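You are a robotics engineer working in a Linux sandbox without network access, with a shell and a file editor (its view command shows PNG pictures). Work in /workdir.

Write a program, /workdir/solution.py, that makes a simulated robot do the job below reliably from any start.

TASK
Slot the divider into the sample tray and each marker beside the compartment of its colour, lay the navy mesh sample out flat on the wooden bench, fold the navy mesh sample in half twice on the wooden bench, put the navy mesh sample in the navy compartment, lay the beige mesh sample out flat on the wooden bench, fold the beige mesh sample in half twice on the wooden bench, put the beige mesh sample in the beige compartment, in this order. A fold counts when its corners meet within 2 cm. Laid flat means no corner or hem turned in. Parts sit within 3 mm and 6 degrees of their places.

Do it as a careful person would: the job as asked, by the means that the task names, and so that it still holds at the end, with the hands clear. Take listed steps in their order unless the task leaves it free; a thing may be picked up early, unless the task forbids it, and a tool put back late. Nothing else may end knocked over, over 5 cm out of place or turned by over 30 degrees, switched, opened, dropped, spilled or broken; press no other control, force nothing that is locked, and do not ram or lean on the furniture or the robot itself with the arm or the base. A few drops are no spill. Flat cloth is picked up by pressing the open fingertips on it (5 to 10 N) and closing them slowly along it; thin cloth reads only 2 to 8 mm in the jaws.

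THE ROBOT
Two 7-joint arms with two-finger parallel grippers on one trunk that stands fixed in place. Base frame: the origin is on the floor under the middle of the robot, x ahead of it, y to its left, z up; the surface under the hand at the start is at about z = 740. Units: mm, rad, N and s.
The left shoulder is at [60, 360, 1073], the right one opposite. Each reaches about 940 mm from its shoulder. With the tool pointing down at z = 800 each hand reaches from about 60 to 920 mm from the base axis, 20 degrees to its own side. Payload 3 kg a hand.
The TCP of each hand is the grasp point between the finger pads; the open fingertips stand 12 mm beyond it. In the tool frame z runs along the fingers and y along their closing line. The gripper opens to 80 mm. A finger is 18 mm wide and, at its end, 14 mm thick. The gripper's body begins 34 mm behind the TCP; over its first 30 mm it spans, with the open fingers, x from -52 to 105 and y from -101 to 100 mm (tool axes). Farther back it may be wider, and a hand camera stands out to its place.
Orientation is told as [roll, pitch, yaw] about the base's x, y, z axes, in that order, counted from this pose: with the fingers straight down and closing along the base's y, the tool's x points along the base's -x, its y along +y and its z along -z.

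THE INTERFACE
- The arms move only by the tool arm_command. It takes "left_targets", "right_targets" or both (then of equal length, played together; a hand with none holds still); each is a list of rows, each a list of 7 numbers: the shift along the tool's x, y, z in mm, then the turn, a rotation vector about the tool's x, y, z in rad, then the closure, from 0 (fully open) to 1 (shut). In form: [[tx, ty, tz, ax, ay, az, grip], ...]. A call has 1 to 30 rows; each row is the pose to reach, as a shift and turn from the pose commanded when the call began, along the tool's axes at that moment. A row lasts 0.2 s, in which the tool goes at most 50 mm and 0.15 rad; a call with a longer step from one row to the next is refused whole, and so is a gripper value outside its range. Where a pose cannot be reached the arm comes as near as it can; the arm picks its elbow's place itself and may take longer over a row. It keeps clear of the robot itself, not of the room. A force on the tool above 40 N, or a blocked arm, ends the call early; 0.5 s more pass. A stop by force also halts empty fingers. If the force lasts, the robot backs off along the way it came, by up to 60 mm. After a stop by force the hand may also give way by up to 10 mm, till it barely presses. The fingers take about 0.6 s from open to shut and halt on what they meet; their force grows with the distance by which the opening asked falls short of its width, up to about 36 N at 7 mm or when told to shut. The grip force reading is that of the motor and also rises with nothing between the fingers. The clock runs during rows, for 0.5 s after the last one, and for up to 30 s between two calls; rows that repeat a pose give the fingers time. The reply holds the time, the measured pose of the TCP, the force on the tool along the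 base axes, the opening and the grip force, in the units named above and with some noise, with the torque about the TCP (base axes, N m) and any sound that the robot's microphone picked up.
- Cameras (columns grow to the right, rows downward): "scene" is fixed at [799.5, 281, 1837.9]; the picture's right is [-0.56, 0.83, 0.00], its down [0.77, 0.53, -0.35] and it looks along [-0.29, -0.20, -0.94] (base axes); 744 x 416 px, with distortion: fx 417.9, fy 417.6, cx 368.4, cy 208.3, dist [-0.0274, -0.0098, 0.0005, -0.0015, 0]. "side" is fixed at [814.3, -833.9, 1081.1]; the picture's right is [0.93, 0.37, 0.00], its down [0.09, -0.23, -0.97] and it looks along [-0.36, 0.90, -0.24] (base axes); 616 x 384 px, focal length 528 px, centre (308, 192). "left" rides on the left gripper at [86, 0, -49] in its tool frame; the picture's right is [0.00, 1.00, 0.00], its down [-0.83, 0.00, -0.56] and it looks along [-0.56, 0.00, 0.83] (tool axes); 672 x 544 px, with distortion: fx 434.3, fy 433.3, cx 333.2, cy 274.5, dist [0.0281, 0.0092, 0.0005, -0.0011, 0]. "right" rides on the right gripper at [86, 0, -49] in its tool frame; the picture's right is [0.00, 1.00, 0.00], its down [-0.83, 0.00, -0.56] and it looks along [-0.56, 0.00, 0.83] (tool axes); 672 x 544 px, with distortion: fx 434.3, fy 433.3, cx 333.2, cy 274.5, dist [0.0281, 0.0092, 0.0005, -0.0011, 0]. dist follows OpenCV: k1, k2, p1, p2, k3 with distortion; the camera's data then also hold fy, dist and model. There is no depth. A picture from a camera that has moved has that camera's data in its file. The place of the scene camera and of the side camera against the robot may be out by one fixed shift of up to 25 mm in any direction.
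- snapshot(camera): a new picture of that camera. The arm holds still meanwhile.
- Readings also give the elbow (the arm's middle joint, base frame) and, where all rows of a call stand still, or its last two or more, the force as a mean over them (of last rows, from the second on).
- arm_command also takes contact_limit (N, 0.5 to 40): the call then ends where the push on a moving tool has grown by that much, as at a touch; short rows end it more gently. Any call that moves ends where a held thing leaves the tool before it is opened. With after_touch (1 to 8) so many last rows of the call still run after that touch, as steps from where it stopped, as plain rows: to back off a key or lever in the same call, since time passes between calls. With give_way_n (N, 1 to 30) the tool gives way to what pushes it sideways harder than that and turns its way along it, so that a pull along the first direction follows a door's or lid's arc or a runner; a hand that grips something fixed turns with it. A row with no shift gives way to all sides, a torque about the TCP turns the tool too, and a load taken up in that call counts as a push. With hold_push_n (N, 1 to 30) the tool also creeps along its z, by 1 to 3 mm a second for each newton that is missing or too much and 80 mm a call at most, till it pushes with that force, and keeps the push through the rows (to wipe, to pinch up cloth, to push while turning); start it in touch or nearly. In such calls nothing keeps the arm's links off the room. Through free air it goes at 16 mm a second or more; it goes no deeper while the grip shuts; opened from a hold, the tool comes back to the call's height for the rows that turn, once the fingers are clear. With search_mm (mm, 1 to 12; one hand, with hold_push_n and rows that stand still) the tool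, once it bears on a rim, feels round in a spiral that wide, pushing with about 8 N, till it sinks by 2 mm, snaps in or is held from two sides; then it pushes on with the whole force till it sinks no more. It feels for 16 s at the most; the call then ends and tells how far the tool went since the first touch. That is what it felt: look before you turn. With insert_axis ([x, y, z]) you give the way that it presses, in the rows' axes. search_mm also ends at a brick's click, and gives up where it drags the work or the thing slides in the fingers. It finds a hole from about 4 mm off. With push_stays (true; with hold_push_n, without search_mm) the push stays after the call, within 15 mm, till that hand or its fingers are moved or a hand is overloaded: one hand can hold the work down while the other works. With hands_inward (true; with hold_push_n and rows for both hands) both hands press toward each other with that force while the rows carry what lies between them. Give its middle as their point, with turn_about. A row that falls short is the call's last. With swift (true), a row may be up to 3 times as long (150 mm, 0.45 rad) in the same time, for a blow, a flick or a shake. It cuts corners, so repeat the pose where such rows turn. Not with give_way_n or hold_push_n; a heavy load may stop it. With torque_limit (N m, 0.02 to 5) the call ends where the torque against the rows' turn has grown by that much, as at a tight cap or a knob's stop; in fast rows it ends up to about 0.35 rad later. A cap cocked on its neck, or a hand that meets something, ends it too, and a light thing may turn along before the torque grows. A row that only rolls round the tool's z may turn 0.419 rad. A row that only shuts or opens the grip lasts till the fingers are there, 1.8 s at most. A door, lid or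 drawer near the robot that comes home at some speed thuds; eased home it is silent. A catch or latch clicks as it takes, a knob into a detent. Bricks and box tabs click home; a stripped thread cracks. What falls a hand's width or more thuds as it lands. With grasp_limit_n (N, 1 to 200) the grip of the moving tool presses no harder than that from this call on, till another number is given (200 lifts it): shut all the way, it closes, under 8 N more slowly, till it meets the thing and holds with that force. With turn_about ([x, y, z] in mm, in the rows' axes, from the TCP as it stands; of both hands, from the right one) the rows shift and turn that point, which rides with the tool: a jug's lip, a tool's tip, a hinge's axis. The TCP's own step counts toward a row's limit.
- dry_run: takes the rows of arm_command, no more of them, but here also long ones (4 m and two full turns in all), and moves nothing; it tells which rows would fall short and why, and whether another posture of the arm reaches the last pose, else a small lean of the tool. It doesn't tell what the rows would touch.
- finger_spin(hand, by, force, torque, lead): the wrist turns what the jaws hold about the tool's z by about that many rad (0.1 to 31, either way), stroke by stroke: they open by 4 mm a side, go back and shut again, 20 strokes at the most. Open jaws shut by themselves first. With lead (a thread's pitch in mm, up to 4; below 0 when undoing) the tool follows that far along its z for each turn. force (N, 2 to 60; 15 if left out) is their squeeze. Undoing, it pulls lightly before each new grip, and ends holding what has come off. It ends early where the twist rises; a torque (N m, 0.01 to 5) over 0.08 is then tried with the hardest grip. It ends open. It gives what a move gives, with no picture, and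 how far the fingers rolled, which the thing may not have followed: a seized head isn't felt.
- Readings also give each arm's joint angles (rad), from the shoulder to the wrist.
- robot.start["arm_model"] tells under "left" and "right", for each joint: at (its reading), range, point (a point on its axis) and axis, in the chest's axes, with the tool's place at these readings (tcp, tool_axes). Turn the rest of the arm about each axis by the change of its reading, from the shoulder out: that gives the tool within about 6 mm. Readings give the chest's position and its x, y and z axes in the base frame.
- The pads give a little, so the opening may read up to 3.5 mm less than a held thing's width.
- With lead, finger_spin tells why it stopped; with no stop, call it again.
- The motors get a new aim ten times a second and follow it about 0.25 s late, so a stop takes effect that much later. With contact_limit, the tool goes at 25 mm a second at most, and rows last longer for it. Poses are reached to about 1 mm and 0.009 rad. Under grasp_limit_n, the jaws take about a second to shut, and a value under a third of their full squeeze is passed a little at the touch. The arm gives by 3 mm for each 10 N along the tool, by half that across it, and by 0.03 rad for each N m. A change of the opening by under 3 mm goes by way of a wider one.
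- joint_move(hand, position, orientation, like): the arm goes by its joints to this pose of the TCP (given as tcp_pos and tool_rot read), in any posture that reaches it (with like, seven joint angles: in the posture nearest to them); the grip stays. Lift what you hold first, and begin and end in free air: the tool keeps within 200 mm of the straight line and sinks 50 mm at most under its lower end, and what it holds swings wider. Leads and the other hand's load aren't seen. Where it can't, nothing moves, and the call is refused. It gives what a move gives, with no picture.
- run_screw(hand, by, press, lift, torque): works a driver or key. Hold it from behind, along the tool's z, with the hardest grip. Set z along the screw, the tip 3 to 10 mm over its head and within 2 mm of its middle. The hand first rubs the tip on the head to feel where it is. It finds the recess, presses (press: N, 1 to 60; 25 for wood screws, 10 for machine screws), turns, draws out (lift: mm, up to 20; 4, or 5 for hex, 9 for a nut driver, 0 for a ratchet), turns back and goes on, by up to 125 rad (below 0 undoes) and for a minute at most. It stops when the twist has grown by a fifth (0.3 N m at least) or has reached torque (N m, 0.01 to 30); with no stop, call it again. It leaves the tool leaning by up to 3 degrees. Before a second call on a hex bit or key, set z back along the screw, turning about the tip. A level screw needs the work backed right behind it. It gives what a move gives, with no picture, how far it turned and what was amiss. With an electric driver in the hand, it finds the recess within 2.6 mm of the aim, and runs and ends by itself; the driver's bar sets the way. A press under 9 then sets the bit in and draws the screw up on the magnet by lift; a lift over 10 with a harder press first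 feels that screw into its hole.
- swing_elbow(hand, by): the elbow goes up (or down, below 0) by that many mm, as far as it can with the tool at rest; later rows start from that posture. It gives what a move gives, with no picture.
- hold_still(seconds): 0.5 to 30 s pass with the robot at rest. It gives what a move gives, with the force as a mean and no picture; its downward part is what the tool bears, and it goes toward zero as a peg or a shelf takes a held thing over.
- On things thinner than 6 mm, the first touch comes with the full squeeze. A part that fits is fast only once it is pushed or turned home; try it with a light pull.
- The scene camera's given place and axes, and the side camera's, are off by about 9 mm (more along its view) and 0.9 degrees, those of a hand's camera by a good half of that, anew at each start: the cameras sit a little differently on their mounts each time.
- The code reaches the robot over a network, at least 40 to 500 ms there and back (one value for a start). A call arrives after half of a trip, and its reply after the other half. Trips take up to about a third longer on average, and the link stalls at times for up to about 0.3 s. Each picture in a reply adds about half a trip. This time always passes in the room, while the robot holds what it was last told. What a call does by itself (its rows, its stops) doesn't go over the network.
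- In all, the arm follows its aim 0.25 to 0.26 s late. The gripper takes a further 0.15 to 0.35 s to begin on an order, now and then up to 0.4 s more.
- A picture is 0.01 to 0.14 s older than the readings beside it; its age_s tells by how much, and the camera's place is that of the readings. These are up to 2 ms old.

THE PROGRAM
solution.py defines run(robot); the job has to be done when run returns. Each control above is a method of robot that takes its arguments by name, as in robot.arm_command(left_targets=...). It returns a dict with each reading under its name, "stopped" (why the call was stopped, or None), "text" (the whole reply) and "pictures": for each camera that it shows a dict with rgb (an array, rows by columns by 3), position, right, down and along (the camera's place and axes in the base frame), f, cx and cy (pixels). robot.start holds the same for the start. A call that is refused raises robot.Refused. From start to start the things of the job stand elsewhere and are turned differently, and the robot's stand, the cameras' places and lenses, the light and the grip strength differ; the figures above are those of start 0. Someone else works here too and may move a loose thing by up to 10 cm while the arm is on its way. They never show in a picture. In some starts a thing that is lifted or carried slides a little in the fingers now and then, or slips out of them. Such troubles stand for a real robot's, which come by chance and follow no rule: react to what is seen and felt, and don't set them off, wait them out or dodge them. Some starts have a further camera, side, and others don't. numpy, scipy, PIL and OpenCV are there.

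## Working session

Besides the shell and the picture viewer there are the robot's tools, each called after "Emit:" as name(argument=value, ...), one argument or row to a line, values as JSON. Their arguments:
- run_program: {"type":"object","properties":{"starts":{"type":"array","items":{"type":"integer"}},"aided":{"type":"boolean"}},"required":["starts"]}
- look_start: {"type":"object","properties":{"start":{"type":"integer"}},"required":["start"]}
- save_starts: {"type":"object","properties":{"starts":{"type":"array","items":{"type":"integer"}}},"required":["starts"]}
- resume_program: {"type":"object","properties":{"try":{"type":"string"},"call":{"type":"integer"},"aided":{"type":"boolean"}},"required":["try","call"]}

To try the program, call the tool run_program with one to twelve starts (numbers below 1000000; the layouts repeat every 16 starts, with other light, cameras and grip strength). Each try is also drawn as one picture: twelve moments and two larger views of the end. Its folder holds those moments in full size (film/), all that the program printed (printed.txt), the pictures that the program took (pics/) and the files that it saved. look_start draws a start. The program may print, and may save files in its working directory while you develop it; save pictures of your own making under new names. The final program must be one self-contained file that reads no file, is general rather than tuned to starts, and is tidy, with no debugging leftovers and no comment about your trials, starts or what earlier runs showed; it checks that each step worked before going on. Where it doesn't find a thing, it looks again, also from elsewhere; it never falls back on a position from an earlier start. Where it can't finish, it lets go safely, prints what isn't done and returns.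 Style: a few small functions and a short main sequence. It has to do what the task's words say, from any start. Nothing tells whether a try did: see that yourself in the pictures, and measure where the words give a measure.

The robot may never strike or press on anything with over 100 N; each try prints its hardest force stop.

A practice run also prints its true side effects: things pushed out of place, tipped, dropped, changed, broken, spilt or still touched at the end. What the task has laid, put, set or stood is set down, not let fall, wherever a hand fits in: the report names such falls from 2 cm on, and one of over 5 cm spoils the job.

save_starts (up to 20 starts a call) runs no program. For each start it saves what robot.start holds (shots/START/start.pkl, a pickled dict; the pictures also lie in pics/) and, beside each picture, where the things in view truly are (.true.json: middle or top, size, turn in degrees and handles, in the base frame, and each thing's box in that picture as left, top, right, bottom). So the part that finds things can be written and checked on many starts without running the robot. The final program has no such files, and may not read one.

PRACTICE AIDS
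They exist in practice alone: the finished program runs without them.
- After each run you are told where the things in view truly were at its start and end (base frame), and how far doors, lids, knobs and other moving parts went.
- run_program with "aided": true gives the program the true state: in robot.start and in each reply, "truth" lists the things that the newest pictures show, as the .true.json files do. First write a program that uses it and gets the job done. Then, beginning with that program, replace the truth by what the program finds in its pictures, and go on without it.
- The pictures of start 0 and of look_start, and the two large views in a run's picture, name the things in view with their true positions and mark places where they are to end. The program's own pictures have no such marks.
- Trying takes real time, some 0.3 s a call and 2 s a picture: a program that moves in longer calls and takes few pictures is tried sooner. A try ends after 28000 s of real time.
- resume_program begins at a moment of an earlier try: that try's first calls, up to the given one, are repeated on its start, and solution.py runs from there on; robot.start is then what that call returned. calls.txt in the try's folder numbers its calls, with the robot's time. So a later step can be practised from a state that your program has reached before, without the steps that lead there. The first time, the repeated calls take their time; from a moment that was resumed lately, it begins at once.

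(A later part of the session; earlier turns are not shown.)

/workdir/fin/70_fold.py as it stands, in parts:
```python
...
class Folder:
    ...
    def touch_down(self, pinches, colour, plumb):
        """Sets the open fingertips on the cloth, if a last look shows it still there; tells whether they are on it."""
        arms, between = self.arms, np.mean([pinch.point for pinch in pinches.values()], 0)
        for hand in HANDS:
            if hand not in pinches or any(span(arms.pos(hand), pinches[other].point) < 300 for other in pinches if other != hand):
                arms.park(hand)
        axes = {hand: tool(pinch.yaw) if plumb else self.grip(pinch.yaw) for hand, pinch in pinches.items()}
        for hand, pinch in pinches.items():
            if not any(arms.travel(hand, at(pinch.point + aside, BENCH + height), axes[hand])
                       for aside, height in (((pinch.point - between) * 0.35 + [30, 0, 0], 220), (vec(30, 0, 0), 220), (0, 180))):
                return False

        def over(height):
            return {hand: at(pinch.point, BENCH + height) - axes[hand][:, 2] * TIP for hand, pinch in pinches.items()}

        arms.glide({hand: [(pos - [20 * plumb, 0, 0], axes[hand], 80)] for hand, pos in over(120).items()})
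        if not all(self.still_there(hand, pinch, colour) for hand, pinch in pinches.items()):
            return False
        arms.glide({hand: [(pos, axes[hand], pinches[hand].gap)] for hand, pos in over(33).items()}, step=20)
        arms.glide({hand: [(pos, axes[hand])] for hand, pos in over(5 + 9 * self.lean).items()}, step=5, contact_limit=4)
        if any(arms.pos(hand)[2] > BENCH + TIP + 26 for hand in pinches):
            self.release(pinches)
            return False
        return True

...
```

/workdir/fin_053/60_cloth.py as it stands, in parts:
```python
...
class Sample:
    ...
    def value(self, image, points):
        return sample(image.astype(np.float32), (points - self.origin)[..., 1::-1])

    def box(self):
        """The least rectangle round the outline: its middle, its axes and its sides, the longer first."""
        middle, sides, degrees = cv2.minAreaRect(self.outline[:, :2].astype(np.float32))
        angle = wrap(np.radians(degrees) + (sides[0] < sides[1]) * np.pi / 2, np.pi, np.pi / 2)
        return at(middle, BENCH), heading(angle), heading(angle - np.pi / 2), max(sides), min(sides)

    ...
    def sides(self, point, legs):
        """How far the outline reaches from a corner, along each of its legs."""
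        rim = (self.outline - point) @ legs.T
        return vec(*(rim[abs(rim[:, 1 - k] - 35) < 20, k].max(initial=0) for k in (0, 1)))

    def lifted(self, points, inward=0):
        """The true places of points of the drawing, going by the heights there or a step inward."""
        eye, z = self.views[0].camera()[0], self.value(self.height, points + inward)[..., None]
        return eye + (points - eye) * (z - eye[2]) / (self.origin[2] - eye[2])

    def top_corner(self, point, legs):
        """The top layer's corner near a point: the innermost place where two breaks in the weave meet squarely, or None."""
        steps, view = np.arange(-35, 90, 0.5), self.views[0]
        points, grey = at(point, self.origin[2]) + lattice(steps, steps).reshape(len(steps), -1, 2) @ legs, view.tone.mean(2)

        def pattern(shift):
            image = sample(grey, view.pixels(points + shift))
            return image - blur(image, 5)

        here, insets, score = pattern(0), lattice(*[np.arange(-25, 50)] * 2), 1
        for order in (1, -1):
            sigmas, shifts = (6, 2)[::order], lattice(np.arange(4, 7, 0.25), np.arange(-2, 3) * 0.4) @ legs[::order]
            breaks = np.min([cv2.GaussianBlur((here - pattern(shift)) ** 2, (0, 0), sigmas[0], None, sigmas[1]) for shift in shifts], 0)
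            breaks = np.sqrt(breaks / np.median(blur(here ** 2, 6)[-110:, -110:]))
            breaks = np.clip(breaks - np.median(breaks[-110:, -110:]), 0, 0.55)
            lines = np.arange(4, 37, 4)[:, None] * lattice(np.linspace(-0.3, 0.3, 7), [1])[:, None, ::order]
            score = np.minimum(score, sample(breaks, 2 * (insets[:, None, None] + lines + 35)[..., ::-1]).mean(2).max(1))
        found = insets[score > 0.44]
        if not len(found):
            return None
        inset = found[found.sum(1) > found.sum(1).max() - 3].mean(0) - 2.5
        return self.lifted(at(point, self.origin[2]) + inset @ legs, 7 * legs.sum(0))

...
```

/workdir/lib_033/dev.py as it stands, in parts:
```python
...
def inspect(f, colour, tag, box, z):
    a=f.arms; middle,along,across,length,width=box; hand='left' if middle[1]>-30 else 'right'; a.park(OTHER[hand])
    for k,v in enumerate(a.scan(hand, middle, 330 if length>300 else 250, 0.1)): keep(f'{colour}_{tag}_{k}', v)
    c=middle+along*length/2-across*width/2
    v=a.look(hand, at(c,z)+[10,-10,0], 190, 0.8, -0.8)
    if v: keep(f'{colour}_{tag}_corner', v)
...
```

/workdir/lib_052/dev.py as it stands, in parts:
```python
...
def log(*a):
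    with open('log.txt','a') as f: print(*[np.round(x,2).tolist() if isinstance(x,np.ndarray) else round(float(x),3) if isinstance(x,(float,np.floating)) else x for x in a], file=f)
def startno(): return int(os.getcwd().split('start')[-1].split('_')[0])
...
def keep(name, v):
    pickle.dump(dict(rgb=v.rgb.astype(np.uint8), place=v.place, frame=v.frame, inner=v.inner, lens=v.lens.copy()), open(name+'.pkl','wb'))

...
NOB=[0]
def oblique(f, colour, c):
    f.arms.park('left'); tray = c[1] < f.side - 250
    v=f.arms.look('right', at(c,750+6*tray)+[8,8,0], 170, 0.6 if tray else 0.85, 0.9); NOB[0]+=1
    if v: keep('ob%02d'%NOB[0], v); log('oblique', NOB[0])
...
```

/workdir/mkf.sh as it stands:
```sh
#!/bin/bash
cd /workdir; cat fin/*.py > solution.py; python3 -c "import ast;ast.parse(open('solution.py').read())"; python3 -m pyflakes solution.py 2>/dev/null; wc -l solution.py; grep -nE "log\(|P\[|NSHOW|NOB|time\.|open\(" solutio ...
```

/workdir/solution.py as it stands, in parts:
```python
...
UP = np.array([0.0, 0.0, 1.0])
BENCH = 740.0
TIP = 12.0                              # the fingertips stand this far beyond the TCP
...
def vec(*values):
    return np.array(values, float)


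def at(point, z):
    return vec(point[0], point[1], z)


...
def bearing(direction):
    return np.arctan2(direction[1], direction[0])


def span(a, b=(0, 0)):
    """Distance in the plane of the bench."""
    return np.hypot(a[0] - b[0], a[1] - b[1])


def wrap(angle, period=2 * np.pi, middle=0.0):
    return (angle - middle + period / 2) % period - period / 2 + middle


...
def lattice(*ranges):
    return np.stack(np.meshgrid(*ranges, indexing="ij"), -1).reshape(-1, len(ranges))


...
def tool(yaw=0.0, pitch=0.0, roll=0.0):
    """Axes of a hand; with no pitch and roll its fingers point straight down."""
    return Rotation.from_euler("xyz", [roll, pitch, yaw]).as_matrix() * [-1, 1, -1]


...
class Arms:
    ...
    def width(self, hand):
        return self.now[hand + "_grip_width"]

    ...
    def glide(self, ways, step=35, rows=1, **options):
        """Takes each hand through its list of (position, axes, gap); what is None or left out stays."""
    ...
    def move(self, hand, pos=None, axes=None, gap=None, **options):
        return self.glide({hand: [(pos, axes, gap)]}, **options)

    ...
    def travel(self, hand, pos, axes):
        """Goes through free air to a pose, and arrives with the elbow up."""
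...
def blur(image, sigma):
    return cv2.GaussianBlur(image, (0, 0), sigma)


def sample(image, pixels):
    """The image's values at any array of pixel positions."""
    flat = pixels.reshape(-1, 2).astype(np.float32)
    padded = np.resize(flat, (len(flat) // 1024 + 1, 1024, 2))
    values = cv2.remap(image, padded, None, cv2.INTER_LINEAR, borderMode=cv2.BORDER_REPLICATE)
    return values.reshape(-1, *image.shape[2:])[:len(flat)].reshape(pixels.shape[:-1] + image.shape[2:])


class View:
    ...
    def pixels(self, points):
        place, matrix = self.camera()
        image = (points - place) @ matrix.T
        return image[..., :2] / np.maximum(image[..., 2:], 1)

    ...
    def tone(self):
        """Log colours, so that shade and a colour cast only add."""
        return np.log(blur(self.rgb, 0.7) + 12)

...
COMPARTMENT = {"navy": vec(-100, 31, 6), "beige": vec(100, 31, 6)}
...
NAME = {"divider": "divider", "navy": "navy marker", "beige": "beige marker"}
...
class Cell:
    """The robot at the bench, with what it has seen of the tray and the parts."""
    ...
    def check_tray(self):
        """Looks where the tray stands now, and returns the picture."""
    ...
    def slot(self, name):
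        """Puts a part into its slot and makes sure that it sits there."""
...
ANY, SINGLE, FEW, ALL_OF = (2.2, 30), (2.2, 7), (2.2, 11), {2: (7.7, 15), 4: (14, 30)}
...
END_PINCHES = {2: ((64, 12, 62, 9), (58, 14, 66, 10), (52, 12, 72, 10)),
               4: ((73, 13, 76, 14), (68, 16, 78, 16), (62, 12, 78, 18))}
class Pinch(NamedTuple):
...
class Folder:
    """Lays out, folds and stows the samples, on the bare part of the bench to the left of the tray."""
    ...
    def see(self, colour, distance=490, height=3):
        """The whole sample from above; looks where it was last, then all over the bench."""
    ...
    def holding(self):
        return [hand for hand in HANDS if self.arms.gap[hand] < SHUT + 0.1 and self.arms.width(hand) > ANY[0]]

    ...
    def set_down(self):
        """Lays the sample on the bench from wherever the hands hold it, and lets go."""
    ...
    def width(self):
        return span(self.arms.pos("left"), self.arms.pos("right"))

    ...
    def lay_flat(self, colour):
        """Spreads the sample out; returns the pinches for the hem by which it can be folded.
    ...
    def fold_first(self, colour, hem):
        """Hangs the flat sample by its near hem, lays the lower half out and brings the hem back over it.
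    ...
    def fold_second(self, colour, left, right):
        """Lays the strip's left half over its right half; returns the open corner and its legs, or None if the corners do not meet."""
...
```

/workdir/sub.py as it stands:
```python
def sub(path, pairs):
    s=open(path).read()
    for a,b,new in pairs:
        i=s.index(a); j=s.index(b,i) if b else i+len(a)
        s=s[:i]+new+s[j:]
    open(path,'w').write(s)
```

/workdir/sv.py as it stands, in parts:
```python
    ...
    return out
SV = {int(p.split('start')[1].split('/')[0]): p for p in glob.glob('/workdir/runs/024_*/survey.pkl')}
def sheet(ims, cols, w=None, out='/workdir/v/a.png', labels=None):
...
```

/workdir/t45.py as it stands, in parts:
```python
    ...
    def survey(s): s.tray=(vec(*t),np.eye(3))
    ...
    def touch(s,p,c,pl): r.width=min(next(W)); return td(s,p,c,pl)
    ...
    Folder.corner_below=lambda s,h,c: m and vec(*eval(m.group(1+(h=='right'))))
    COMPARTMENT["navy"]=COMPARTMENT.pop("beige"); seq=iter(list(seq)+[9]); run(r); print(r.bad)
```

```bash
cd /workdir; sed -i 's/    if mode and max(clip)>0.02: norm=.*/    if mode and max(clip)>0.1: norm=np.maximum(norm,power*(0.6 if mode==1 else 1))/; s/max(clip)<0.02 else .*/max(clip)<0.1 else view.tone[...,2].copy()/' t60.py; export OMP_NUM_THREADS=1; (python3 t60.py 508:470 508:1556 503:1492 & python3 t60.py 508:722 508:685 508:441 508:657; wait); cat lib_052/dev.py | head -70
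```

```text
508:470 [1.0, 1.0, 0.65] [[46.0, -3.0], [4.0, 11.0], [4.0, 11.0]]
508:1556 [1.0, 0.96, 0.11] [[46.0, -4.0], [1.0, 14.0], [1.0, 13.0]]
503:1492 [0.8, 0.02, 0.0] [[29.0, -7.0], [-1.0, 16.0], [-2.0, 13.0]]
508:722 [0.99, 0.8, 0.0] [[-26.0, 46.0], [10.0, -2.0], [8.0, -8.0]]
508:685 [0.9, 0.38, 0.0] [[7.0, 13.0], [5.0, 13.0], [5.0, 13.0]]
508:441 [1.0, 1.0, 0.54] [[14.0, 2.0], [13.0, -0.0], [12.0, -2.0]]
508:657 [1.0, 1.0, 0.5] [[9.0, 3.0], [8.0, 2.0], [8.0, 1.0]]
import os, time, pickle
def log(*a):
    with open('log.txt','a') as f: print(*[np.round(x,2).tolist() if isinstance(x,np.ndarray) else round(float(x),3) if isinstance(x,(float,np.floating)) else x for x in a], file=f)
def startno(): return int(os.getcwd().split('start')[-1].split('_')[0])
def runno(): return int(os.path.basename(os.getcwd()).split('_')[0])
TRUTH = {}; LIMIT = 900
class Spy:
    def __init__(s, robot):
        s.r = robot; s.start = robot.start; s.Refused = robot.Refused; s.n = 0; s.note(robot.start); s.t0 = time.time()
    def note(s, rep):
        for t in (rep.get('truth') or []):
            if isinstance(t, dict): TRUTH[t['name']] = t
    def __getattr__(s, name):
        def call(**kw):
            if time.time()-s.t0 > LIMIT: raise SystemExit('dev time limit')
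            t = time.time(); rep = getattr(s.r, name)(**kw); s.note(rep); s.n += 1
            if name == 'snapshot':
                log('  #%d snap %s' % (s.n, kw['camera']))
                if rep.get('truth'): pickle.dump(dict(TRUTH), open('truth_%03d.pkl' % s.n, 'wb'))
            elif 'time' in rep:
                hs = [h for h in HANDS if h+'_targets' in kw or kw.get('hand') == h]
                log('  #%d %s %.0fs t=%.0f' % (s.n, name[:5], time.time()-t, rep['time']), (rep['stopped'] or '')[:160], *['%s %s f%s w%s' % (h[0], rep[h+'_tcp_pos'], rep[h+'_contact_force'], rep[h+'_grip_width']) for h in hs], *([l for l in rep['text'].split('\n') if 'first touch' in l or 'sound' in l or 'hear' in l]))
            return rep
        return call

NM={'divider':'tray divider','navy':'navy marker','beige':'beige marker'}
def truth(n, pose):
    t = TRUTH.get(NM[n])
    return ('err', pose[0]-t['centre'], t['tilt']) if t else ()
def keep(name, v):
    pickle.dump(dict(rgb=v.rgb.astype(np.uint8), place=v.place, frame=v.frame, inner=v.inner, lens=v.lens.copy()), open(name+'.pkl','wb'))

NSHOW=[0]
def show(m, colour):
    t=m.tone; im=np.clip((280*np.exp(t)-12)/(1+np.exp(t)),0,255); im=np.clip((im-im[m.seen].mean())*1.3+140,0,255).astype(np.uint8); im[~m.seen]//=3
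    Q=lambda p:(int(round(p[1]-m.origin[1])),int(round(p[0]-m.origin[0])))
    if m.area:
        for p in m.outline[::3]: im[Q(p)[::-1]]=(255,0,0)
    for c in m.corners:
        for l in c.legs: cv2.line(im,Q(c.point),Q(c.point+l*c.clear),(0,255,0),1)
        cv2.putText(im,str(int(c.clear)),Q(c.point+c.legs.sum(0)*25),0,0.6,(255,255,0),2)
    NSHOW[0]+=1; [keep('s%02d_%d'%(NSHOW[0],k),v) for k,v in enumerate(m.views)]; cv2.imwrite('s%02d.jpg'%NSHOW[0], im[...,::-1])
    if m.area and len(im)>300: b=m.box(); log('see s%02d'%NSHOW[0], colour, int(m.area), m.whole, b[0][:2].round(), round(b[3]), round(b[4]), round(np.degrees(bearing(b[1])),1), [int(c.clear) for c in m.corners], 'FLAT'*bool(m.is_flat()))
NOB=[0]
def oblique(f, colour, c):
    f.arms.park('left'); tray = c[1] < f.side - 250
    v=f.arms.look('right', at(c,750+6*tray)+[8,8,0], 170, 0.6 if tray else 0.85, 0.9); NOB[0]+=1
    if v: keep('ob%02d'%NOB[0], v); log('oblique', NOB[0])
def guarded(fn):
    def run(robot):
        import traceback
        try: fn(Spy(robot))
        except Trouble as e: log('TROUBLE', e)
        except Exception: log('CRASH', traceback.format_exc()); print('CRASH')
    return run
```

```bash
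cd /workdir; python3 - <<'EOF'
from sub import sub
sub('fin/60_cloth.py', [("""        points, grey = at(point, self.origin[2]) + lattice(steps, steps).reshape(len(steps), -1, 2) @ legs, view.tone.mean(2)
""", None, """        points = at(point, self.origin[2]) + lattice(steps, steps).reshape(len(steps), -1, 2) @ legs
        # Where pale cloth is overexposed, its weave shows only in blue, and unevenly.
        glaring = np.mean(sample(view.rgb.max(2), view.pixels(points[-110:, -110:])) > 250) > 0.1
        grey = view.tone.min(2) if glaring else view.tone.mean(2)
"""),
("""        for order in (1, -1):
            sigmas""", None, """        power = blur(here ** 2, 6)
        power = np.maximum(np.median(power[-110:, -110:]), 0.6 * glaring * power) + 1e-9
        for order in (1, -1):
            sigmas"""),
("breaks / np.median(blur(here ** 2, 6)[-110:, -110:])", None, "breaks / power")])
EOF
cat > exp/i1.py <<'EOF'
def carry(f, colour, stack, length, floor, goal, home, name):
    arms = f.arms; far = name != 'E'; flip = [[1], [-1 if far else 1]]
    corner, legs = stack.point + stack.legs[1] * length * far, stack.legs * flip
    goal, home = goal + home[1] * (length + 22) * far - home[1] * 8 * (not far), home * flip
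    for across, edge, gap, force in END_PINCHES[4]:
        edge += {'S': 10, 'T': 3, 'E': 0}[name]; slide = gap / 2 - 8.8
        pinch = Pinch(at(corner + [across, edge + gap / 2] @ legs, floor + 14), wrap(bearing(legs[0]), np.pi), gap, legs[1] * slide)
        ok = f.pinch({'right': pinch}, colour, force, ALL_OF[4]); log('PINCH', name, ok, READ[0])
        if ok: break
    else: return False
    held = vec(across, edge + gap / 2 + slide)
    start, axes = arms.pos("right"), tool(bearing(home[0])); end = at(goal + held @ home, start[2] + BENCH + 6 - floor); d = held[1] - 80
    way = [(start + legs[1] * along + UP * rise,) for along, rise in ((10, 40), (50, 140), (60, 180))]
    way += [(end + home[1] * along + UP * rise, axes) for along, rise in ((88 - d, 180), (88 - d, 112 - d), (48 - d / 2, 72 - d / 2), (17, 46), (9, 40) if name != 'T' else (8, 28))]
    if not arms.glide({"right": way[:5]}, step=28) or not f.holding():
        f.set_down(); return False
    arms.glide({"right": way[5:]}, step=14)
    pos = arms.pos('right')
    arms.glide({'right': [(pos - home[1] * out + UP * rise * (not far), None, 80) for out, rise in ((2, 0), (18, 0), (38, 6), (56, 14))]})
    arms.move('right', arms.pos('right') + UP * 120)
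    return True
def smooth_out(f, end, name, by):
    arms = f.arms; far = name != 'E'
    spot = at(end.point + [72, 42 if far else 115] @ end.legs, BENCH + 6 + TIP + 12)
    if arms.travel('right', spot + UP * 35, tool()):
        arms.move('right', spot + UP * 16, gap=10); arms.touch('right', spot); arms.move('right', rows=3, hold_push_n=4)
        arms.glide({'right': [(arms.pos('right') + end.legs[1] * by * (-1 if far else 1),)]}, step=5, hold_push_n=4)
        arms.glide({'right': [(arms.pos('right') + UP * 30,), (arms.pos('right') + UP * 150, None, 80)]})
def measure(f, colour, tag, ctr, h):
    whole = f.see(colour, 330, 19); m, along, across, L, W = whole.box()
    rel = (whole.lifted(whole.outline[::5]) - ctr) @ h.T
    end = f.inspect(colour, m - along * L / 2 - across * W / 2, np.array([across, along]), 4, BENCH + 6)
    prof = whole.value(whole.height, m - across * 30 + np.outer(np.arange(-85, 90, 15), along)) - BENCH - 6
    log('SHUTTLE', tag, NOB[0] + 1, end and end.inset.round(), 'HUMP' * bool(end and end.humped), 'len', end and whole.sides(end.point, end.legs).round(), 'y', vec(rel[:, 1].min(), rel[:, 1].max()).round(),
        'x', vec(rel[:, 0].min(), rel[:, 0].max()).round(), round(np.degrees(bearing(across))), prof.round().astype(int))
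    keep('top%02d' % (NOB[0] + 1), whole.views[0]); np.save('h%02d' % (NOB[0] + 1), whole.value(whole.height, ctr + lattice(np.arange(-100, 100), np.arange(-120, 120), [0]).reshape(200, 240, 3)))
    oblique(f, colour, end.point if end else ctr)
    return end, rel, prof, L
READ = [0]
def shuttle(f, colour, end, names):
    floor = BENCH; f.cell.check_tray(); centre, frame = f.cell.tray; home = frame.T[:2] * np.sign(frame[0, 0]); L = 191
    ctr = centre + frame @ COMPARTMENT[colour]; goal = ctr - [78, 99] @ home; f.last_seen[colour] = ctr
    while True:
        n = 'S' if end.humped else next(names)
        if not carry(f, colour, end, L, floor, goal, home, n):
            log('SHUTTLE', n, 'nopinch'); return
        end, rel, prof, L = measure(f, colour, n + 'r' * bool(end.humped), ctr, home); floor = BENCH + 6
        if end and (L < 186 or end.humped or prof[:8].max() > 24):
            by = min(32, rel[:, 1].min() + 109 if n != 'E' else 113 - rel[:, 1].max())
            if by > 8:
                smooth_out(f, end, n, by); end, rel, prof, L = measure(f, colour, ' drag%d' % by, ctr, home)
        if not end or span(end.inset) > 42: return
@guarded
def run(robot):
    global LIMIT, print; LIMIT = 2000; print = log
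    k = startno(); colour = 'navy'; j = STARTS.index(k)
    cell = Cell(robot); cell.survey()
    if k % 16 not in (5, 12, 15):
        for name in NAME: cell.slot(name)
    log('RIGID', time.time() - robot.t0); f = Folder(cell); f.survey()
    un = f.unpinch; pi = f.pinch
    def unpinch(p): READ[0] = min(f.arms.width(h) for h in p); un(p)
    def pinch(p, *a):
        ok = pi(p, *a)
        if ok: READ[0] = min(f.arms.width(h) for h in p)
        return ok
    f.unpinch, f.pinch = unpinch, pinch
    names = iter(('SSSEEESSSEEE', 'TTTEEETTTEEE', 'EEEESSTTEEEE')[j % 3] * 3)
    while True:
        strip = f.fold_first(colour, f.lay_flat(colour)); log('STRIP', bool(strip))
        stack = strip and f.fold_second(colour, *strip); log('SHUTTLE STACK', stack and stack.inset.round(), round(time.time() - robot.t0))
        if stack: shuttle(f, colour, stack, names)
STARTS = [501, 517, 533, 508, 524, 540, 511, 527, 543, 502, 503, 507]
EOF
cat > mke.sh <<'EOF'
#!/bin/bash
cd /workdir; cat fin/*.py lib_052/dev.py $1 > solution.py; python3 -m pyflakes solution.py | grep -v -E "redefinition|multiple imports"
EOF
chmod +x mke.sh; ./mkf.sh; cp solution.py final_ok.py; ./mke.sh exp/i1.py
mkdir -p /tmp/x_start511; cat > t61.py <<'EOF'
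s=open('/workdir/t45.py').read().replace("'runs/","'/workdir/runs/").replace('''COMPARTMENT["navy"]=COMPARTMENT.pop("beige"); seq=iter(list(seq)+[9]); run(r)''','''COMPARTMENT["navy"]=COMPARTMENT.pop("beige"); seq=iter(list(seq)+[9,10]*3); W=iter(list(W)[:6]+[[16]]*9); import os; os.chdir('/tmp/x_start511'); om=measure; measure=lambda *a:(*om(*a)[:3],180); run(r)''')
exec(s)
EOF
rm -f /tmp/x_start511/log.txt; python3 t61.py | tail -3; grep -v '^  #' /tmp/x_start511/log.txt | cut -c1-200 | tail -32
```

```text
1935 solution.py
python3.13: No module named pyflakes
Traceback (most recent call last):
  File "<string>", line 1987, in run
  File "<string>", line 2050, in run
  File "<string>", line 1938, in log
TypeError: log() got an unexpected keyword argument 'file'

During handling of the above exception, another exception occurred:

Traceback (most recent call last):
  File "/workdir/t61.py", line 2, in <module>
    exec(s)
    ~~~~^^^
  File "<string>", line 26, in <module>
  File "<string>", line 1989, in run
  File "<string>", line 1938, in log
TypeError: log() got an unexpected keyword argument 'file'
```

```bash
cd /workdir; sed -i 's/global LIMIT, print; LIMIT = 2000; print = log/import builtins; global LIMIT, print; LIMIT = 2000; print = lambda *a, **k: builtins.print(*a, **k) if k else log(*a)/' exp/i1.py; ./mke.sh exp/i1.py 2>/dev/null; rm -f /tmp/x_start511/log.txt; python3 t61.py | tail -3; grep -v '^  #' /tmp/x_start511/log.txt | cut -c1-200 | tail -32; grep -n -A22 "PINCH S" /tmp/x_start511/log.txt | head -12 | cut -c1-150 | sed 's/np.float64//g'
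```

```text
 scan 1 490 scan 2 490 scan 3 490 scan 4 490 scan 5 230 scan 6 230 scan 7 230 scan 9 330 scan 10 230 scan 9 330 scan 10 230 scan 9 330 scan 10 230 scan 9 330 scan 10 230The navy sample in 2 layers: corners 8 mm apart, hump 4 mm.
STRIP True
The navy sample in 4 layers: corners 7 mm apart, hump 6 mm.
SHUTTLE STACK [0.0, 7.0] 12
PINCH S True 17.8
The navy sample in 4 layers: corners 8 mm apart, hump 2 mm.
SHUTTLE S 1 [3.0, 7.0]  len [156.0, 192.0] y [-94.0, 109.0] x [-96.0, 77.0] 5 [13, 13, 14, 14, 12, 12, 12, 14, 16, 20, 25, 29]
oblique 1
The navy sample in 4 layers: corners 7 mm apart, hump 2 mm.
SHUTTLE  drag15 2 [2.0, 7.0]  len [156.0, 192.0] y [-94.0, 110.0] x [-97.0, 77.0] 5 [13, 13, 14, 14, 12, 12, 12, 14, 16, 20, 25, 29]
oblique 2
PINCH S True 16
The navy sample in 4 layers: corners 7 mm apart, hump 2 mm.
SHUTTLE S 3 [2.0, 7.0]  len [156.0, 192.0] y [-94.0, 110.0] x [-97.0, 77.0] 5 [13, 13, 14, 14, 12, 12, 12, 14, 16, 20, 25, 29]
oblique 3
The navy sample in 4 layers: corners 7 mm apart, hump 2 mm.
SHUTTLE  drag14 4 [2.0, 7.0]  len [156.0, 192.0] y [-94.0, 110.0] x [-97.0, 77.0] 5 [13, 13, 14, 14, 12, 12, 12, 14, 16, 20, 25, 29]
oblique 4
PINCH S True 16
CRASH Traceback (most recent call last):
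  File "<string>", line 1987, in run
  File "<string>", line 2062, in run
  File "<string>", line 2037, in shuttle
  File "<string>", line 26, in <lambda>
  File "<string>", line 2020, in measure
  File "<string>", line 1448, in see
  File "<string>", line 1438, in scan
  File "<string>", line 12, in scan
StopIteration

CRASH
[]
147:PINCH S True 17.8
148-  #140 arm_c 0s t=140  r [(698.2), (-423.7900000000001), (864.8)] f[0.1, 0.2, 0.6] w17.8
149-  #141 arm_c 0s t=141  r [(698.2), (-354.99), (803.0)] f[0.1, 0.2, 0.6] w17.8
150-  #142 arm_c 0s t=142  r [(698.2), (-298.99), (803.0)] f[0.1, 0.2, 0.6] w80.0
151-  #143 arm_c 0s t=143  r [(698.2), (-298.99), (923.0)] f[0.1, 0.2, 0.6] w80.0
152-  #144 joint 0s t=144  r [(728.1309887521398), (-369.79), (1011.4936368505615)] f[0.1, 0.2, 0.6] w80.0
153-  #145 hold_ 0s t=145 
154-  #146 snap right
155-  #147 joint 0s t=147  r [(677.8450314896048), (-442.60441035419524), (920.0)] f[0.1, 0.2, 0.6] w80.0
156-  #148 arm_c 0s t=148  r [(677.8450314896048), (-442.60441035419524), (913.6127732651748)] f[0.1, 0.2, 0.6] w80.0
157-  #149 hold_ 0s t=149 
158-  #150 snap right
```

```bash
cd /workdir; sed -i 's/> BENCH + TIP + 26 for hand in pinches/> BENCH + TIP + 26 + 6 * plumb for hand in pinches/' fin/70_fold.py; ./mkf.sh; cp solution.py final_ok.py; ./mke.sh exp/i1.py 2>/dev/null
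```

```text
1935 solution.py
```

Emit:
run_program(
  starts=[501,517,533,508,524,540,511,527,543,502,503,507],
)

```text
start 501: the program crashed; ended at 691 s after 328 calls; force stops 0; side effects: none; picture: runs/054_start501/film.png
truly, at the start (base frame, mm): tray divider middle [758.0, -1.0, 767.0], turned -94.0 degrees; navy marker middle [673.0, -81.0, 770.0], turned -8.0 degrees; beige marker middle [709.0, 123.0, 770.0], turned -82.0 degrees; navy mesh sample middle [406.0, 357.0, 756.0]; wooden bench top [673.0, -210.0, 740.0], turned -90.0 degrees; navy compartment top [453.0, -319.0, 746.0], turned -90.0 degrees; beige mesh sample middle [724.0, 351.0, 756.0]; beige compartment top [653.0, -319.0, 746.0], turned -90.0 degrees; divider rest middle [728.0, 1.0, 749.0], turned -94.0 degrees; sample tray middle [553.0, -350.0, 755.0], turned -90.0 degrees
truly, at the end (base frame, mm): tray divider middle [758.0, -1.0, 767.0], turned -94.0 degrees; navy marker middle [665.0, -80.0, 769.0], turned -7.0 degrees; beige marker middle [709.0, 123.0, 770.0], turned -82.0 degrees; navy mesh sample middle [552.0, 56.0, 750.0]; wooden bench top [673.0, -210.0, 740.0], turned -90.0 degrees; navy compartment top [453.0, -319.0, 746.0], turned -90.0 degrees; beige mesh sample middle [724.0, 351.0, 756.0]; beige compartment top [653.0, -319.0, 746.0], turned -90.0 degrees; divider rest middle [728.0, 1.0, 749.0], turned -94.0 degrees; sample tray middle [553.0, -350.0, 755.0], turned -90.0 degrees
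dev time limit

start 517: the program crashed; ended at 593 s after 347 calls; force stops 0; side effects: sample navy is still touched; picture: runs/054_start517/film.png
truly, at the start (base frame, mm): tray divider middle [758.0, -1.0, 767.0], turned -94.0 degrees; navy marker middle [673.0, -82.0, 770.0], turned -8.0 degrees; beige marker middle [709.0, 122.0, 770.0], turned -82.0 degrees; navy mesh sample middle [406.0, 356.0, 756.0]; wooden bench top [673.0, -210.0, 740.0], turned -90.0 degrees; navy compartment top [453.0, -319.0, 746.0], turned -90.0 degrees; beige mesh sample middle [724.0, 351.0, 756.0]; beige compartment top [653.0, -319.0, 746.0], turned -90.0 degrees; sample tray middle [553.0, -350.0, 755.0], turned -90.0 degrees; divider rest middle [728.0, 1.0, 749.0], turned -94.0 degrees
truly, at the end (base frame, mm): tray divider middle [758.0, -1.0, 767.0], turned -94.0 degrees; navy marker middle [665.0, -81.0, 769.0], turned -6.0 degrees; beige marker middle [709.0, 122.0, 770.0], turned -82.0 degrees; navy mesh sample middle [565.0, 40.0, 756.0]; wooden bench top [673.0, -210.0, 740.0], turned -90.0 degrees; navy compartment top [453.0, -319.0, 746.0], turned -90.0 degrees; beige mesh sample middle [724.0, 351.0, 756.0]; beige compartment top [653.0, -319.0, 746.0], turned -90.0 degrees; divider rest middle [728.0, 1.0, 749.0], turned -94.0 degrees; sample tray middle [553.0, -350.0, 755.0], turned -90.0 degrees
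dev time limit

start 533: the program crashed; ended at 653 s after 341 calls; force stops 0; side effects: sample navy is still touched; picture: runs/054_start533/film.png
truly, at the start (base frame, mm): tray divider middle [758.0, -1.0, 767.0], turned -94.0 degrees; navy marker middle [673.0, -81.0, 770.0], turned -8.0 degrees; beige marker middle [709.0, 123.0, 770.0], turned -82.0 degrees; navy mesh sample middle [406.0, 357.0, 756.0]; wooden bench top [673.0, -210.0, 740.0], turned -90.0 degrees; navy compartment top [453.0, -319.0, 746.0], turned -90.0 degrees; beige mesh sample middle [724.0, 351.0, 756.0]; beige compartment top [653.0, -319.0, 746.0], turned -90.0 degrees; sample tray middle [553.0, -350.0, 755.0], turned -90.0 degrees; divider rest middle [728.0, 1.0, 749.0], turned -94.0 degrees
truly, at the end (base frame, mm): tray divider middle [758.0, -1.0, 767.0], turned -94.0 degrees; navy marker middle [665.0, -80.0, 768.0], turned -5.0 degrees; beige marker middle [709.0, 123.0, 770.0], turned -82.0 degrees; navy mesh sample middle [399.0, 12.0, 752.0]; wooden bench top [673.0, -210.0, 740.0], turned -90.0 degrees; navy compartment top [453.0, -319.0, 746.0], turned -90.0 degrees; beige mesh sample middle [716.0, 343.0, 756.0]; beige compartment top [653.0, -319.0, 746.0], turned -90.0 degrees; sample tray middle [553.0, -350.0, 755.0], turned -90.0 degrees; divider rest middle [728.0, 1.0, 749.0], turned -94.0 degrees
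dev time limit

start 508: the program crashed; ended at 667 s after 437 calls; force stops 0; side effects: sample navy is still touched; picture: runs/054_start508/film.png
truly, at the start (base frame, mm): tray divider middle [865.0, -23.0, 767.0], turned -94.0 degrees; navy marker middle [814.0, -89.0, 770.0], turned 162.0 degrees; beige marker middle [769.0, 72.0, 765.0], turned 142.0 degrees; navy mesh sample middle [506.0, 357.0, 756.0]; wooden bench top [773.0, -210.0, 740.0], turned -90.0 degrees; navy compartment top [553.0, -319.0, 746.0], turned -90.0 degrees; beige mesh sample middle [851.0, 387.0, 756.0]; beige compartment top [753.0, -319.0, 746.0], turned -90.0 degrees; sample tray middle [653.0, -350.0, 755.0], turned -90.0 degrees
truly, at the end (base frame, mm): tray divider middle [865.0, -23.0, 767.0], turned -94.0 degrees; navy marker middle [814.0, -89.0, 770.0], turned 162.0 degrees; beige marker middle [756.0, 64.0, 747.0], turned 138.0 degrees; navy mesh sample middle [663.0, 43.0, 746.0]; wooden bench top [773.0, -210.0, 740.0], turned -90.0 degrees; navy compartment top [553.0, -319.0, 746.0], turned -90.0 degrees; beige mesh sample middle [851.0, 387.0, 756.0]; beige compartment top [753.0, -319.0, 746.0], turned -90.0 degrees; divider rest middle [835.0, -21.0, 749.0], turned -94.0 degrees; sample tray middle [653.0, -350.0, 755.0], turned -90.0 degrees
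dev time limit

start 524: the program crashed; ended at 651 s after 356 calls; force stops 0; side effects: none; picture: runs/054_start524/film.png
truly, at the start (base frame, mm): tray divider middle [865.0, -23.0, 767.0], turned -94.0 degrees; navy marker middle [814.0, -89.0, 770.0], turned 162.0 degrees; beige marker middle [769.0, 72.0, 765.0], turned 142.0 degrees; navy mesh sample middle [506.0, 357.0, 756.0]; wooden bench top [773.0, -210.0, 740.0], turned -90.0 degrees; navy compartment top [553.0, -319.0, 746.0], turned -90.0 degrees; beige mesh sample middle [851.0, 387.0, 756.0]; beige compartment top [753.0, -319.0, 746.0], turned -90.0 degrees; sample tray middle [653.0, -350.0, 755.0], turned -90.0 degrees; divider rest middle [835.0, -21.0, 749.0], turned -94.0 degrees
truly, at the end (base frame, mm): tray divider middle [865.0, -23.0, 767.0], turned -94.0 degrees; navy marker middle [814.0, -89.0, 770.0], turned 162.0 degrees; beige marker middle [754.0, 59.0, 747.0], turned 135.0 degrees; navy mesh sample middle [616.0, 74.0, 743.0]; wooden bench top [773.0, -210.0, 740.0], turned -90.0 degrees; navy compartment top [553.0, -319.0, 746.0], turned -90.0 degrees; beige mesh sample middle [851.0, 387.0, 756.0]; beige compartment top [753.0, -319.0, 746.0], turned -90.0 degrees
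dev time limit

start 540: the program crashed; ended at 682 s after 317 calls; force stops 0; side effects: sample navy is still touched; picture: runs/054_start540/film.png
truly, at the start (base frame, mm): tray divider middle [865.0, -23.0, 767.0], turned -94.0 degrees; navy marker middle [814.0, -90.0, 770.0], turned 162.0 degrees; beige marker middle [769.0, 72.0, 765.0], turned 142.0 degrees; navy mesh sample middle [506.0, 356.0, 756.0]; wooden bench top [773.0, -210.0, 740.0], turned -90.0 degrees; navy compartment top [553.0, -319.0, 746.0], turned -90.0 degrees; beige mesh sample middle [851.0, 386.0, 756.0]; beige compartment top [753.0, -319.0, 746.0], turned -90.0 degrees; sample tray middle [653.0, -350.0, 755.0], turned -90.0 degrees
truly, at the end (base frame, mm): tray divider middle [865.0, -23.0, 767.0], turned -94.0 degrees; navy marker middle [814.0, -90.0, 770.0], turned 162.0 degrees; beige marker middle [748.0, 57.0, 747.0], turned 133.0 degrees; navy mesh sample middle [568.0, 26.0, 742.0]; wooden bench top [773.0, -210.0, 740.0], turned -90.0 degrees; navy compartment top [553.0, -319.0, 746.0], turned -90.0 degrees; beige mesh sample middle [851.0, 386.0, 756.0]; beige compartment top [753.0, -319.0, 746.0], turned -90.0 degrees; sample tray middle [653.0, -350.0, 755.0], turned -90.0 degrees; divider rest middle [835.0, -21.0, 749.0], turned -94.0 degrees
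dev time limit

start 511: the program crashed; ended at 650 s after 382 calls; force stops 0; side effects: sample navy is still touched; picture: runs/054_start511/film.png
truly, at the start (base frame, mm): tray divider middle [821.0, -84.0, 767.0], turned -101.0 degrees; navy marker middle [765.0, -92.0, 770.0], turned 102.0 degrees; beige marker middle [747.0, 95.0, 761.0], turned -148.0 degrees; navy mesh sample middle [456.0, 306.0, 756.0]; wooden bench top [723.0, -260.0, 740.0], turned -90.0 degrees; navy compartment top [503.0, -369.0, 746.0], turned -90.0 degrees; beige mesh sample middle [791.0, 328.0, 756.0]; beige compartment top [703.0, -369.0, 746.0], turned -90.0 degrees; sample tray middle [603.0, -400.0, 755.0], turned -90.0 degrees; divider rest middle [792.0, -78.0, 749.0], turned -101.0 degrees
truly, at the end (base frame, mm): tray divider middle [821.0, -83.0, 767.0], turned -101.0 degrees; navy marker middle [767.0, -90.0, 770.0], turned 106.0 degrees; beige marker middle [747.0, 95.0, 761.0], turned -148.0 degrees; navy mesh sample middle [514.0, -121.0, 752.0]; wooden bench top [723.0, -260.0, 740.0], turned -90.0 degrees; navy compartment top [503.0, -369.0, 746.0], turned -90.0 degrees; beige mesh sample middle [791.0, 328.0, 756.0]; beige compartment top [703.0, -369.0, 746.0], turned -90.0 degrees; divider rest middle [792.0, -78.0, 749.0], turned -101.0 degrees; sample tray middle [603.0, -400.0, 755.0], turned -90.0 degrees
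dev time limit

start 527: the program crashed; ended at 720 s after 444 calls; force stops 0; side effects: none; picture: runs/054_start527/film.png
truly, at the start (base frame, mm): tray divider middle [821.0, -84.0, 767.0], turned -101.0 degrees; navy marker middle [765.0, -92.0, 770.0], turned 102.0 degrees; beige marker middle [747.0, 95.0, 761.0], turned -148.0 degrees; navy mesh sample middle [456.0, 306.0, 756.0]; wooden bench top [723.0, -260.0, 740.0], turned -90.0 degrees; navy compartment top [503.0, -369.0, 746.0], turned -90.0 degrees; beige mesh sample middle [791.0, 328.0, 756.0]; beige compartment top [703.0, -369.0, 746.0], turned -90.0 degrees; sample tray middle [603.0, -400.0, 755.0], turned -90.0 degrees; divider rest middle [792.0, -78.0, 749.0], turned -101.0 degrees
truly, at the end (base frame, mm): tray divider middle [821.0, -84.0, 767.0], turned -101.0 degrees; navy marker middle [765.0, -92.0, 770.0], turned 102.0 degrees; beige marker middle [747.0, 95.0, 761.0], turned -148.0 degrees; navy mesh sample middle [496.0, -356.0, 761.0]; wooden bench top [723.0, -260.0, 740.0], turned -90.0 degrees; navy compartment top [503.0, -369.0, 746.0], turned -90.0 degrees; beige mesh sample middle [791.0, 328.0, 756.0]; beige compartment top [703.0, -369.0, 746.0], turned -90.0 degrees; sample tray middle [603.0, -400.0, 755.0], turned -90.0 degrees
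dev time limit

start 543: the program crashed; ended at 695 s after 408 calls; force stops 0; side effects: sample navy is still touched; picture: runs/054_start543/film.png
truly, at the start (base frame, mm): tray divider middle [821.0, -83.0, 767.0], turned -101.0 degrees; navy marker middle [765.0, -91.0, 770.0], turned 102.0 degrees; beige marker middle [747.0, 95.0, 761.0], turned -148.0 degrees; navy mesh sample middle [456.0, 307.0, 756.0]; wooden bench top [723.0, -260.0, 740.0], turned -90.0 degrees; navy compartment top [503.0, -369.0, 746.0], turned -90.0 degrees; beige mesh sample middle [791.0, 328.0, 756.0]; beige compartment top [703.0, -369.0, 746.0], turned -90.0 degrees; sample tray middle [603.0, -400.0, 755.0], turned -90.0 degrees; divider rest middle [792.0, -77.0, 749.0], turned -101.0 degrees
truly, at the end (base frame, mm): tray divider middle [821.0, -83.0, 767.0], turned -101.0 degrees; navy marker middle [765.0, -91.0, 770.0], turned 102.0 degrees; beige marker middle [747.0, 95.0, 761.0], turned -148.0 degrees; navy mesh sample middle [541.0, -36.0, 753.0]; wooden bench top [723.0, -260.0, 740.0], turned -90.0 degrees; navy compartment top [503.0, -369.0, 746.0], turned -90.0 degrees; beige mesh sample middle [791.0, 328.0, 756.0]; beige compartment top [703.0, -369.0, 746.0], turned -90.0 degrees; divider rest middle [792.0, -77.0, 749.0], turned -101.0 degrees; sample tray middle [603.0, -400.0, 755.0], turned -90.0 degrees
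dev time limit

start 502: the program crashed; ended at 795 s after 458 calls; force stops 0; side effects: sample navy is still touched; picture: runs/054_start502/film.png
truly, at the start (base frame, mm): tray divider middle [763.0, -200.0, 767.0], turned -90.0 degrees; navy marker middle [624.0, -290.0, 761.0], turned 51.0 degrees; beige marker middle [718.0, -128.0, 770.0], turned 152.0 degrees; navy mesh sample middle [406.0, 157.0, 756.0]; wooden bench top [673.0, -410.0, 740.0], turned -90.0 degrees; navy compartment top [453.0, -519.0, 746.0], turned -90.0 degrees; beige mesh sample middle [755.0, 159.0, 756.0]; beige compartment top [653.0, -519.0, 746.0], turned -90.0 degrees; sample tray middle [553.0, -550.0, 755.0], turned -90.0 degrees; divider rest middle [733.0, -200.0, 749.0], turned -90.0 degrees
truly, at the end (base frame, mm): tray divider middle [551.0, -518.0, 764.0], turned -90.0 degrees; navy marker middle [450.0, -669.0, 777.0], turned 90.0 degrees; beige marker middle [650.0, -669.0, 777.0], turned 90.0 degrees; navy mesh sample middle [494.0, -508.0, 766.0]; wooden bench top [673.0, -410.0, 740.0], turned -90.0 degrees; navy compartment top [450.0, -518.0, 746.0], turned -90.0 degrees; beige mesh sample middle [755.0, 159.0, 756.0]; beige compartment top [650.0, -518.0, 746.0], turned -90.0 degrees; sample tray middle [550.0, -549.0, 755.0], turned -90.0 degrees; divider rest middle [734.0, -200.0, 749.0], turned -90.0 degrees
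dev time limit

start 503: the program crashed; ended at 803 s after 447 calls; force stops 0; side effects: sample navy is still touched; picture: runs/054_start503/film.png
truly, at the start (base frame, mm): tray divider middle [813.0, -50.0, 767.0], turned -90.0 degrees; navy marker middle [665.0, -66.0, 761.0], turned -81.0 degrees; beige marker middle [718.0, 60.0, 767.0], turned 13.0 degrees; navy mesh sample middle [456.0, 306.0, 756.0]; wooden bench top [723.0, -260.0, 740.0], turned -90.0 degrees; navy compartment top [503.0, -369.0, 746.0], turned -90.0 degrees; beige mesh sample middle [761.0, 333.0, 756.0]; beige compartment top [703.0, -369.0, 746.0], turned -90.0 degrees; sample tray middle [603.0, -400.0, 755.0], turned -90.0 degrees
truly, at the end (base frame, mm): tray divider middle [598.0, -359.0, 764.0], turned 90.0 degrees; navy marker middle [497.0, -510.0, 777.0], turned -90.0 degrees; beige marker middle [697.0, -511.0, 777.0], turned 90.0 degrees; navy mesh sample middle [491.0, -376.0, 757.0]; wooden bench top [723.0, -260.0, 740.0], turned -90.0 degrees; navy compartment top [498.0, -359.0, 746.0], turned -90.0 degrees; beige mesh sample middle [761.0, 333.0, 756.0]; beige compartment top [698.0, -360.0, 746.0], turned -90.0 degrees; sample tray middle [598.0, -390.0, 755.0], turned -90.0 degrees; divider rest middle [783.0, -50.0, 749.0], turned -90.0 degrees
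dev time limit

start 507: the program crashed; ended at 806 s after 478 calls; force stops 0; side effects: none; picture: runs/054_start507/film.png
truly, at the start (base frame, mm): tray divider middle [813.0, -50.0, 767.0], turned -90.0 degrees; navy marker middle [714.0, -122.0, 766.0], turned 176.0 degrees; beige marker middle [673.0, -19.0, 761.0], turned -153.0 degrees; navy mesh sample middle [456.0, 307.0, 756.0]; wooden bench top [723.0, -260.0, 740.0], turned -90.0 degrees; navy compartment top [503.0, -369.0, 746.0], turned -90.0 degrees; beige mesh sample middle [777.0, 330.0, 756.0]; beige compartment top [703.0, -369.0, 746.0], turned -90.0 degrees; sample tray middle [603.0, -400.0, 755.0], turned -90.0 degrees
truly, at the end (base frame, mm): tray divider middle [598.0, -369.0, 764.0], turned -90.0 degrees; navy marker middle [498.0, -519.0, 777.0], turned 90.0 degrees; beige marker middle [698.0, -519.0, 777.0], turned -90.0 degrees; navy mesh sample middle [499.0, -357.0, 758.0]; wooden bench top [723.0, -260.0, 740.0], turned -90.0 degrees; navy compartment top [498.0, -368.0, 746.0], turned -90.0 degrees; beige mesh sample middle [777.0, 330.0, 756.0]; beige compartment top [698.0, -368.0, 746.0], turned -90.0 degrees; sample tray middle [598.0, -399.0, 755.0], turned -90.0 degrees
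dev time limit
```

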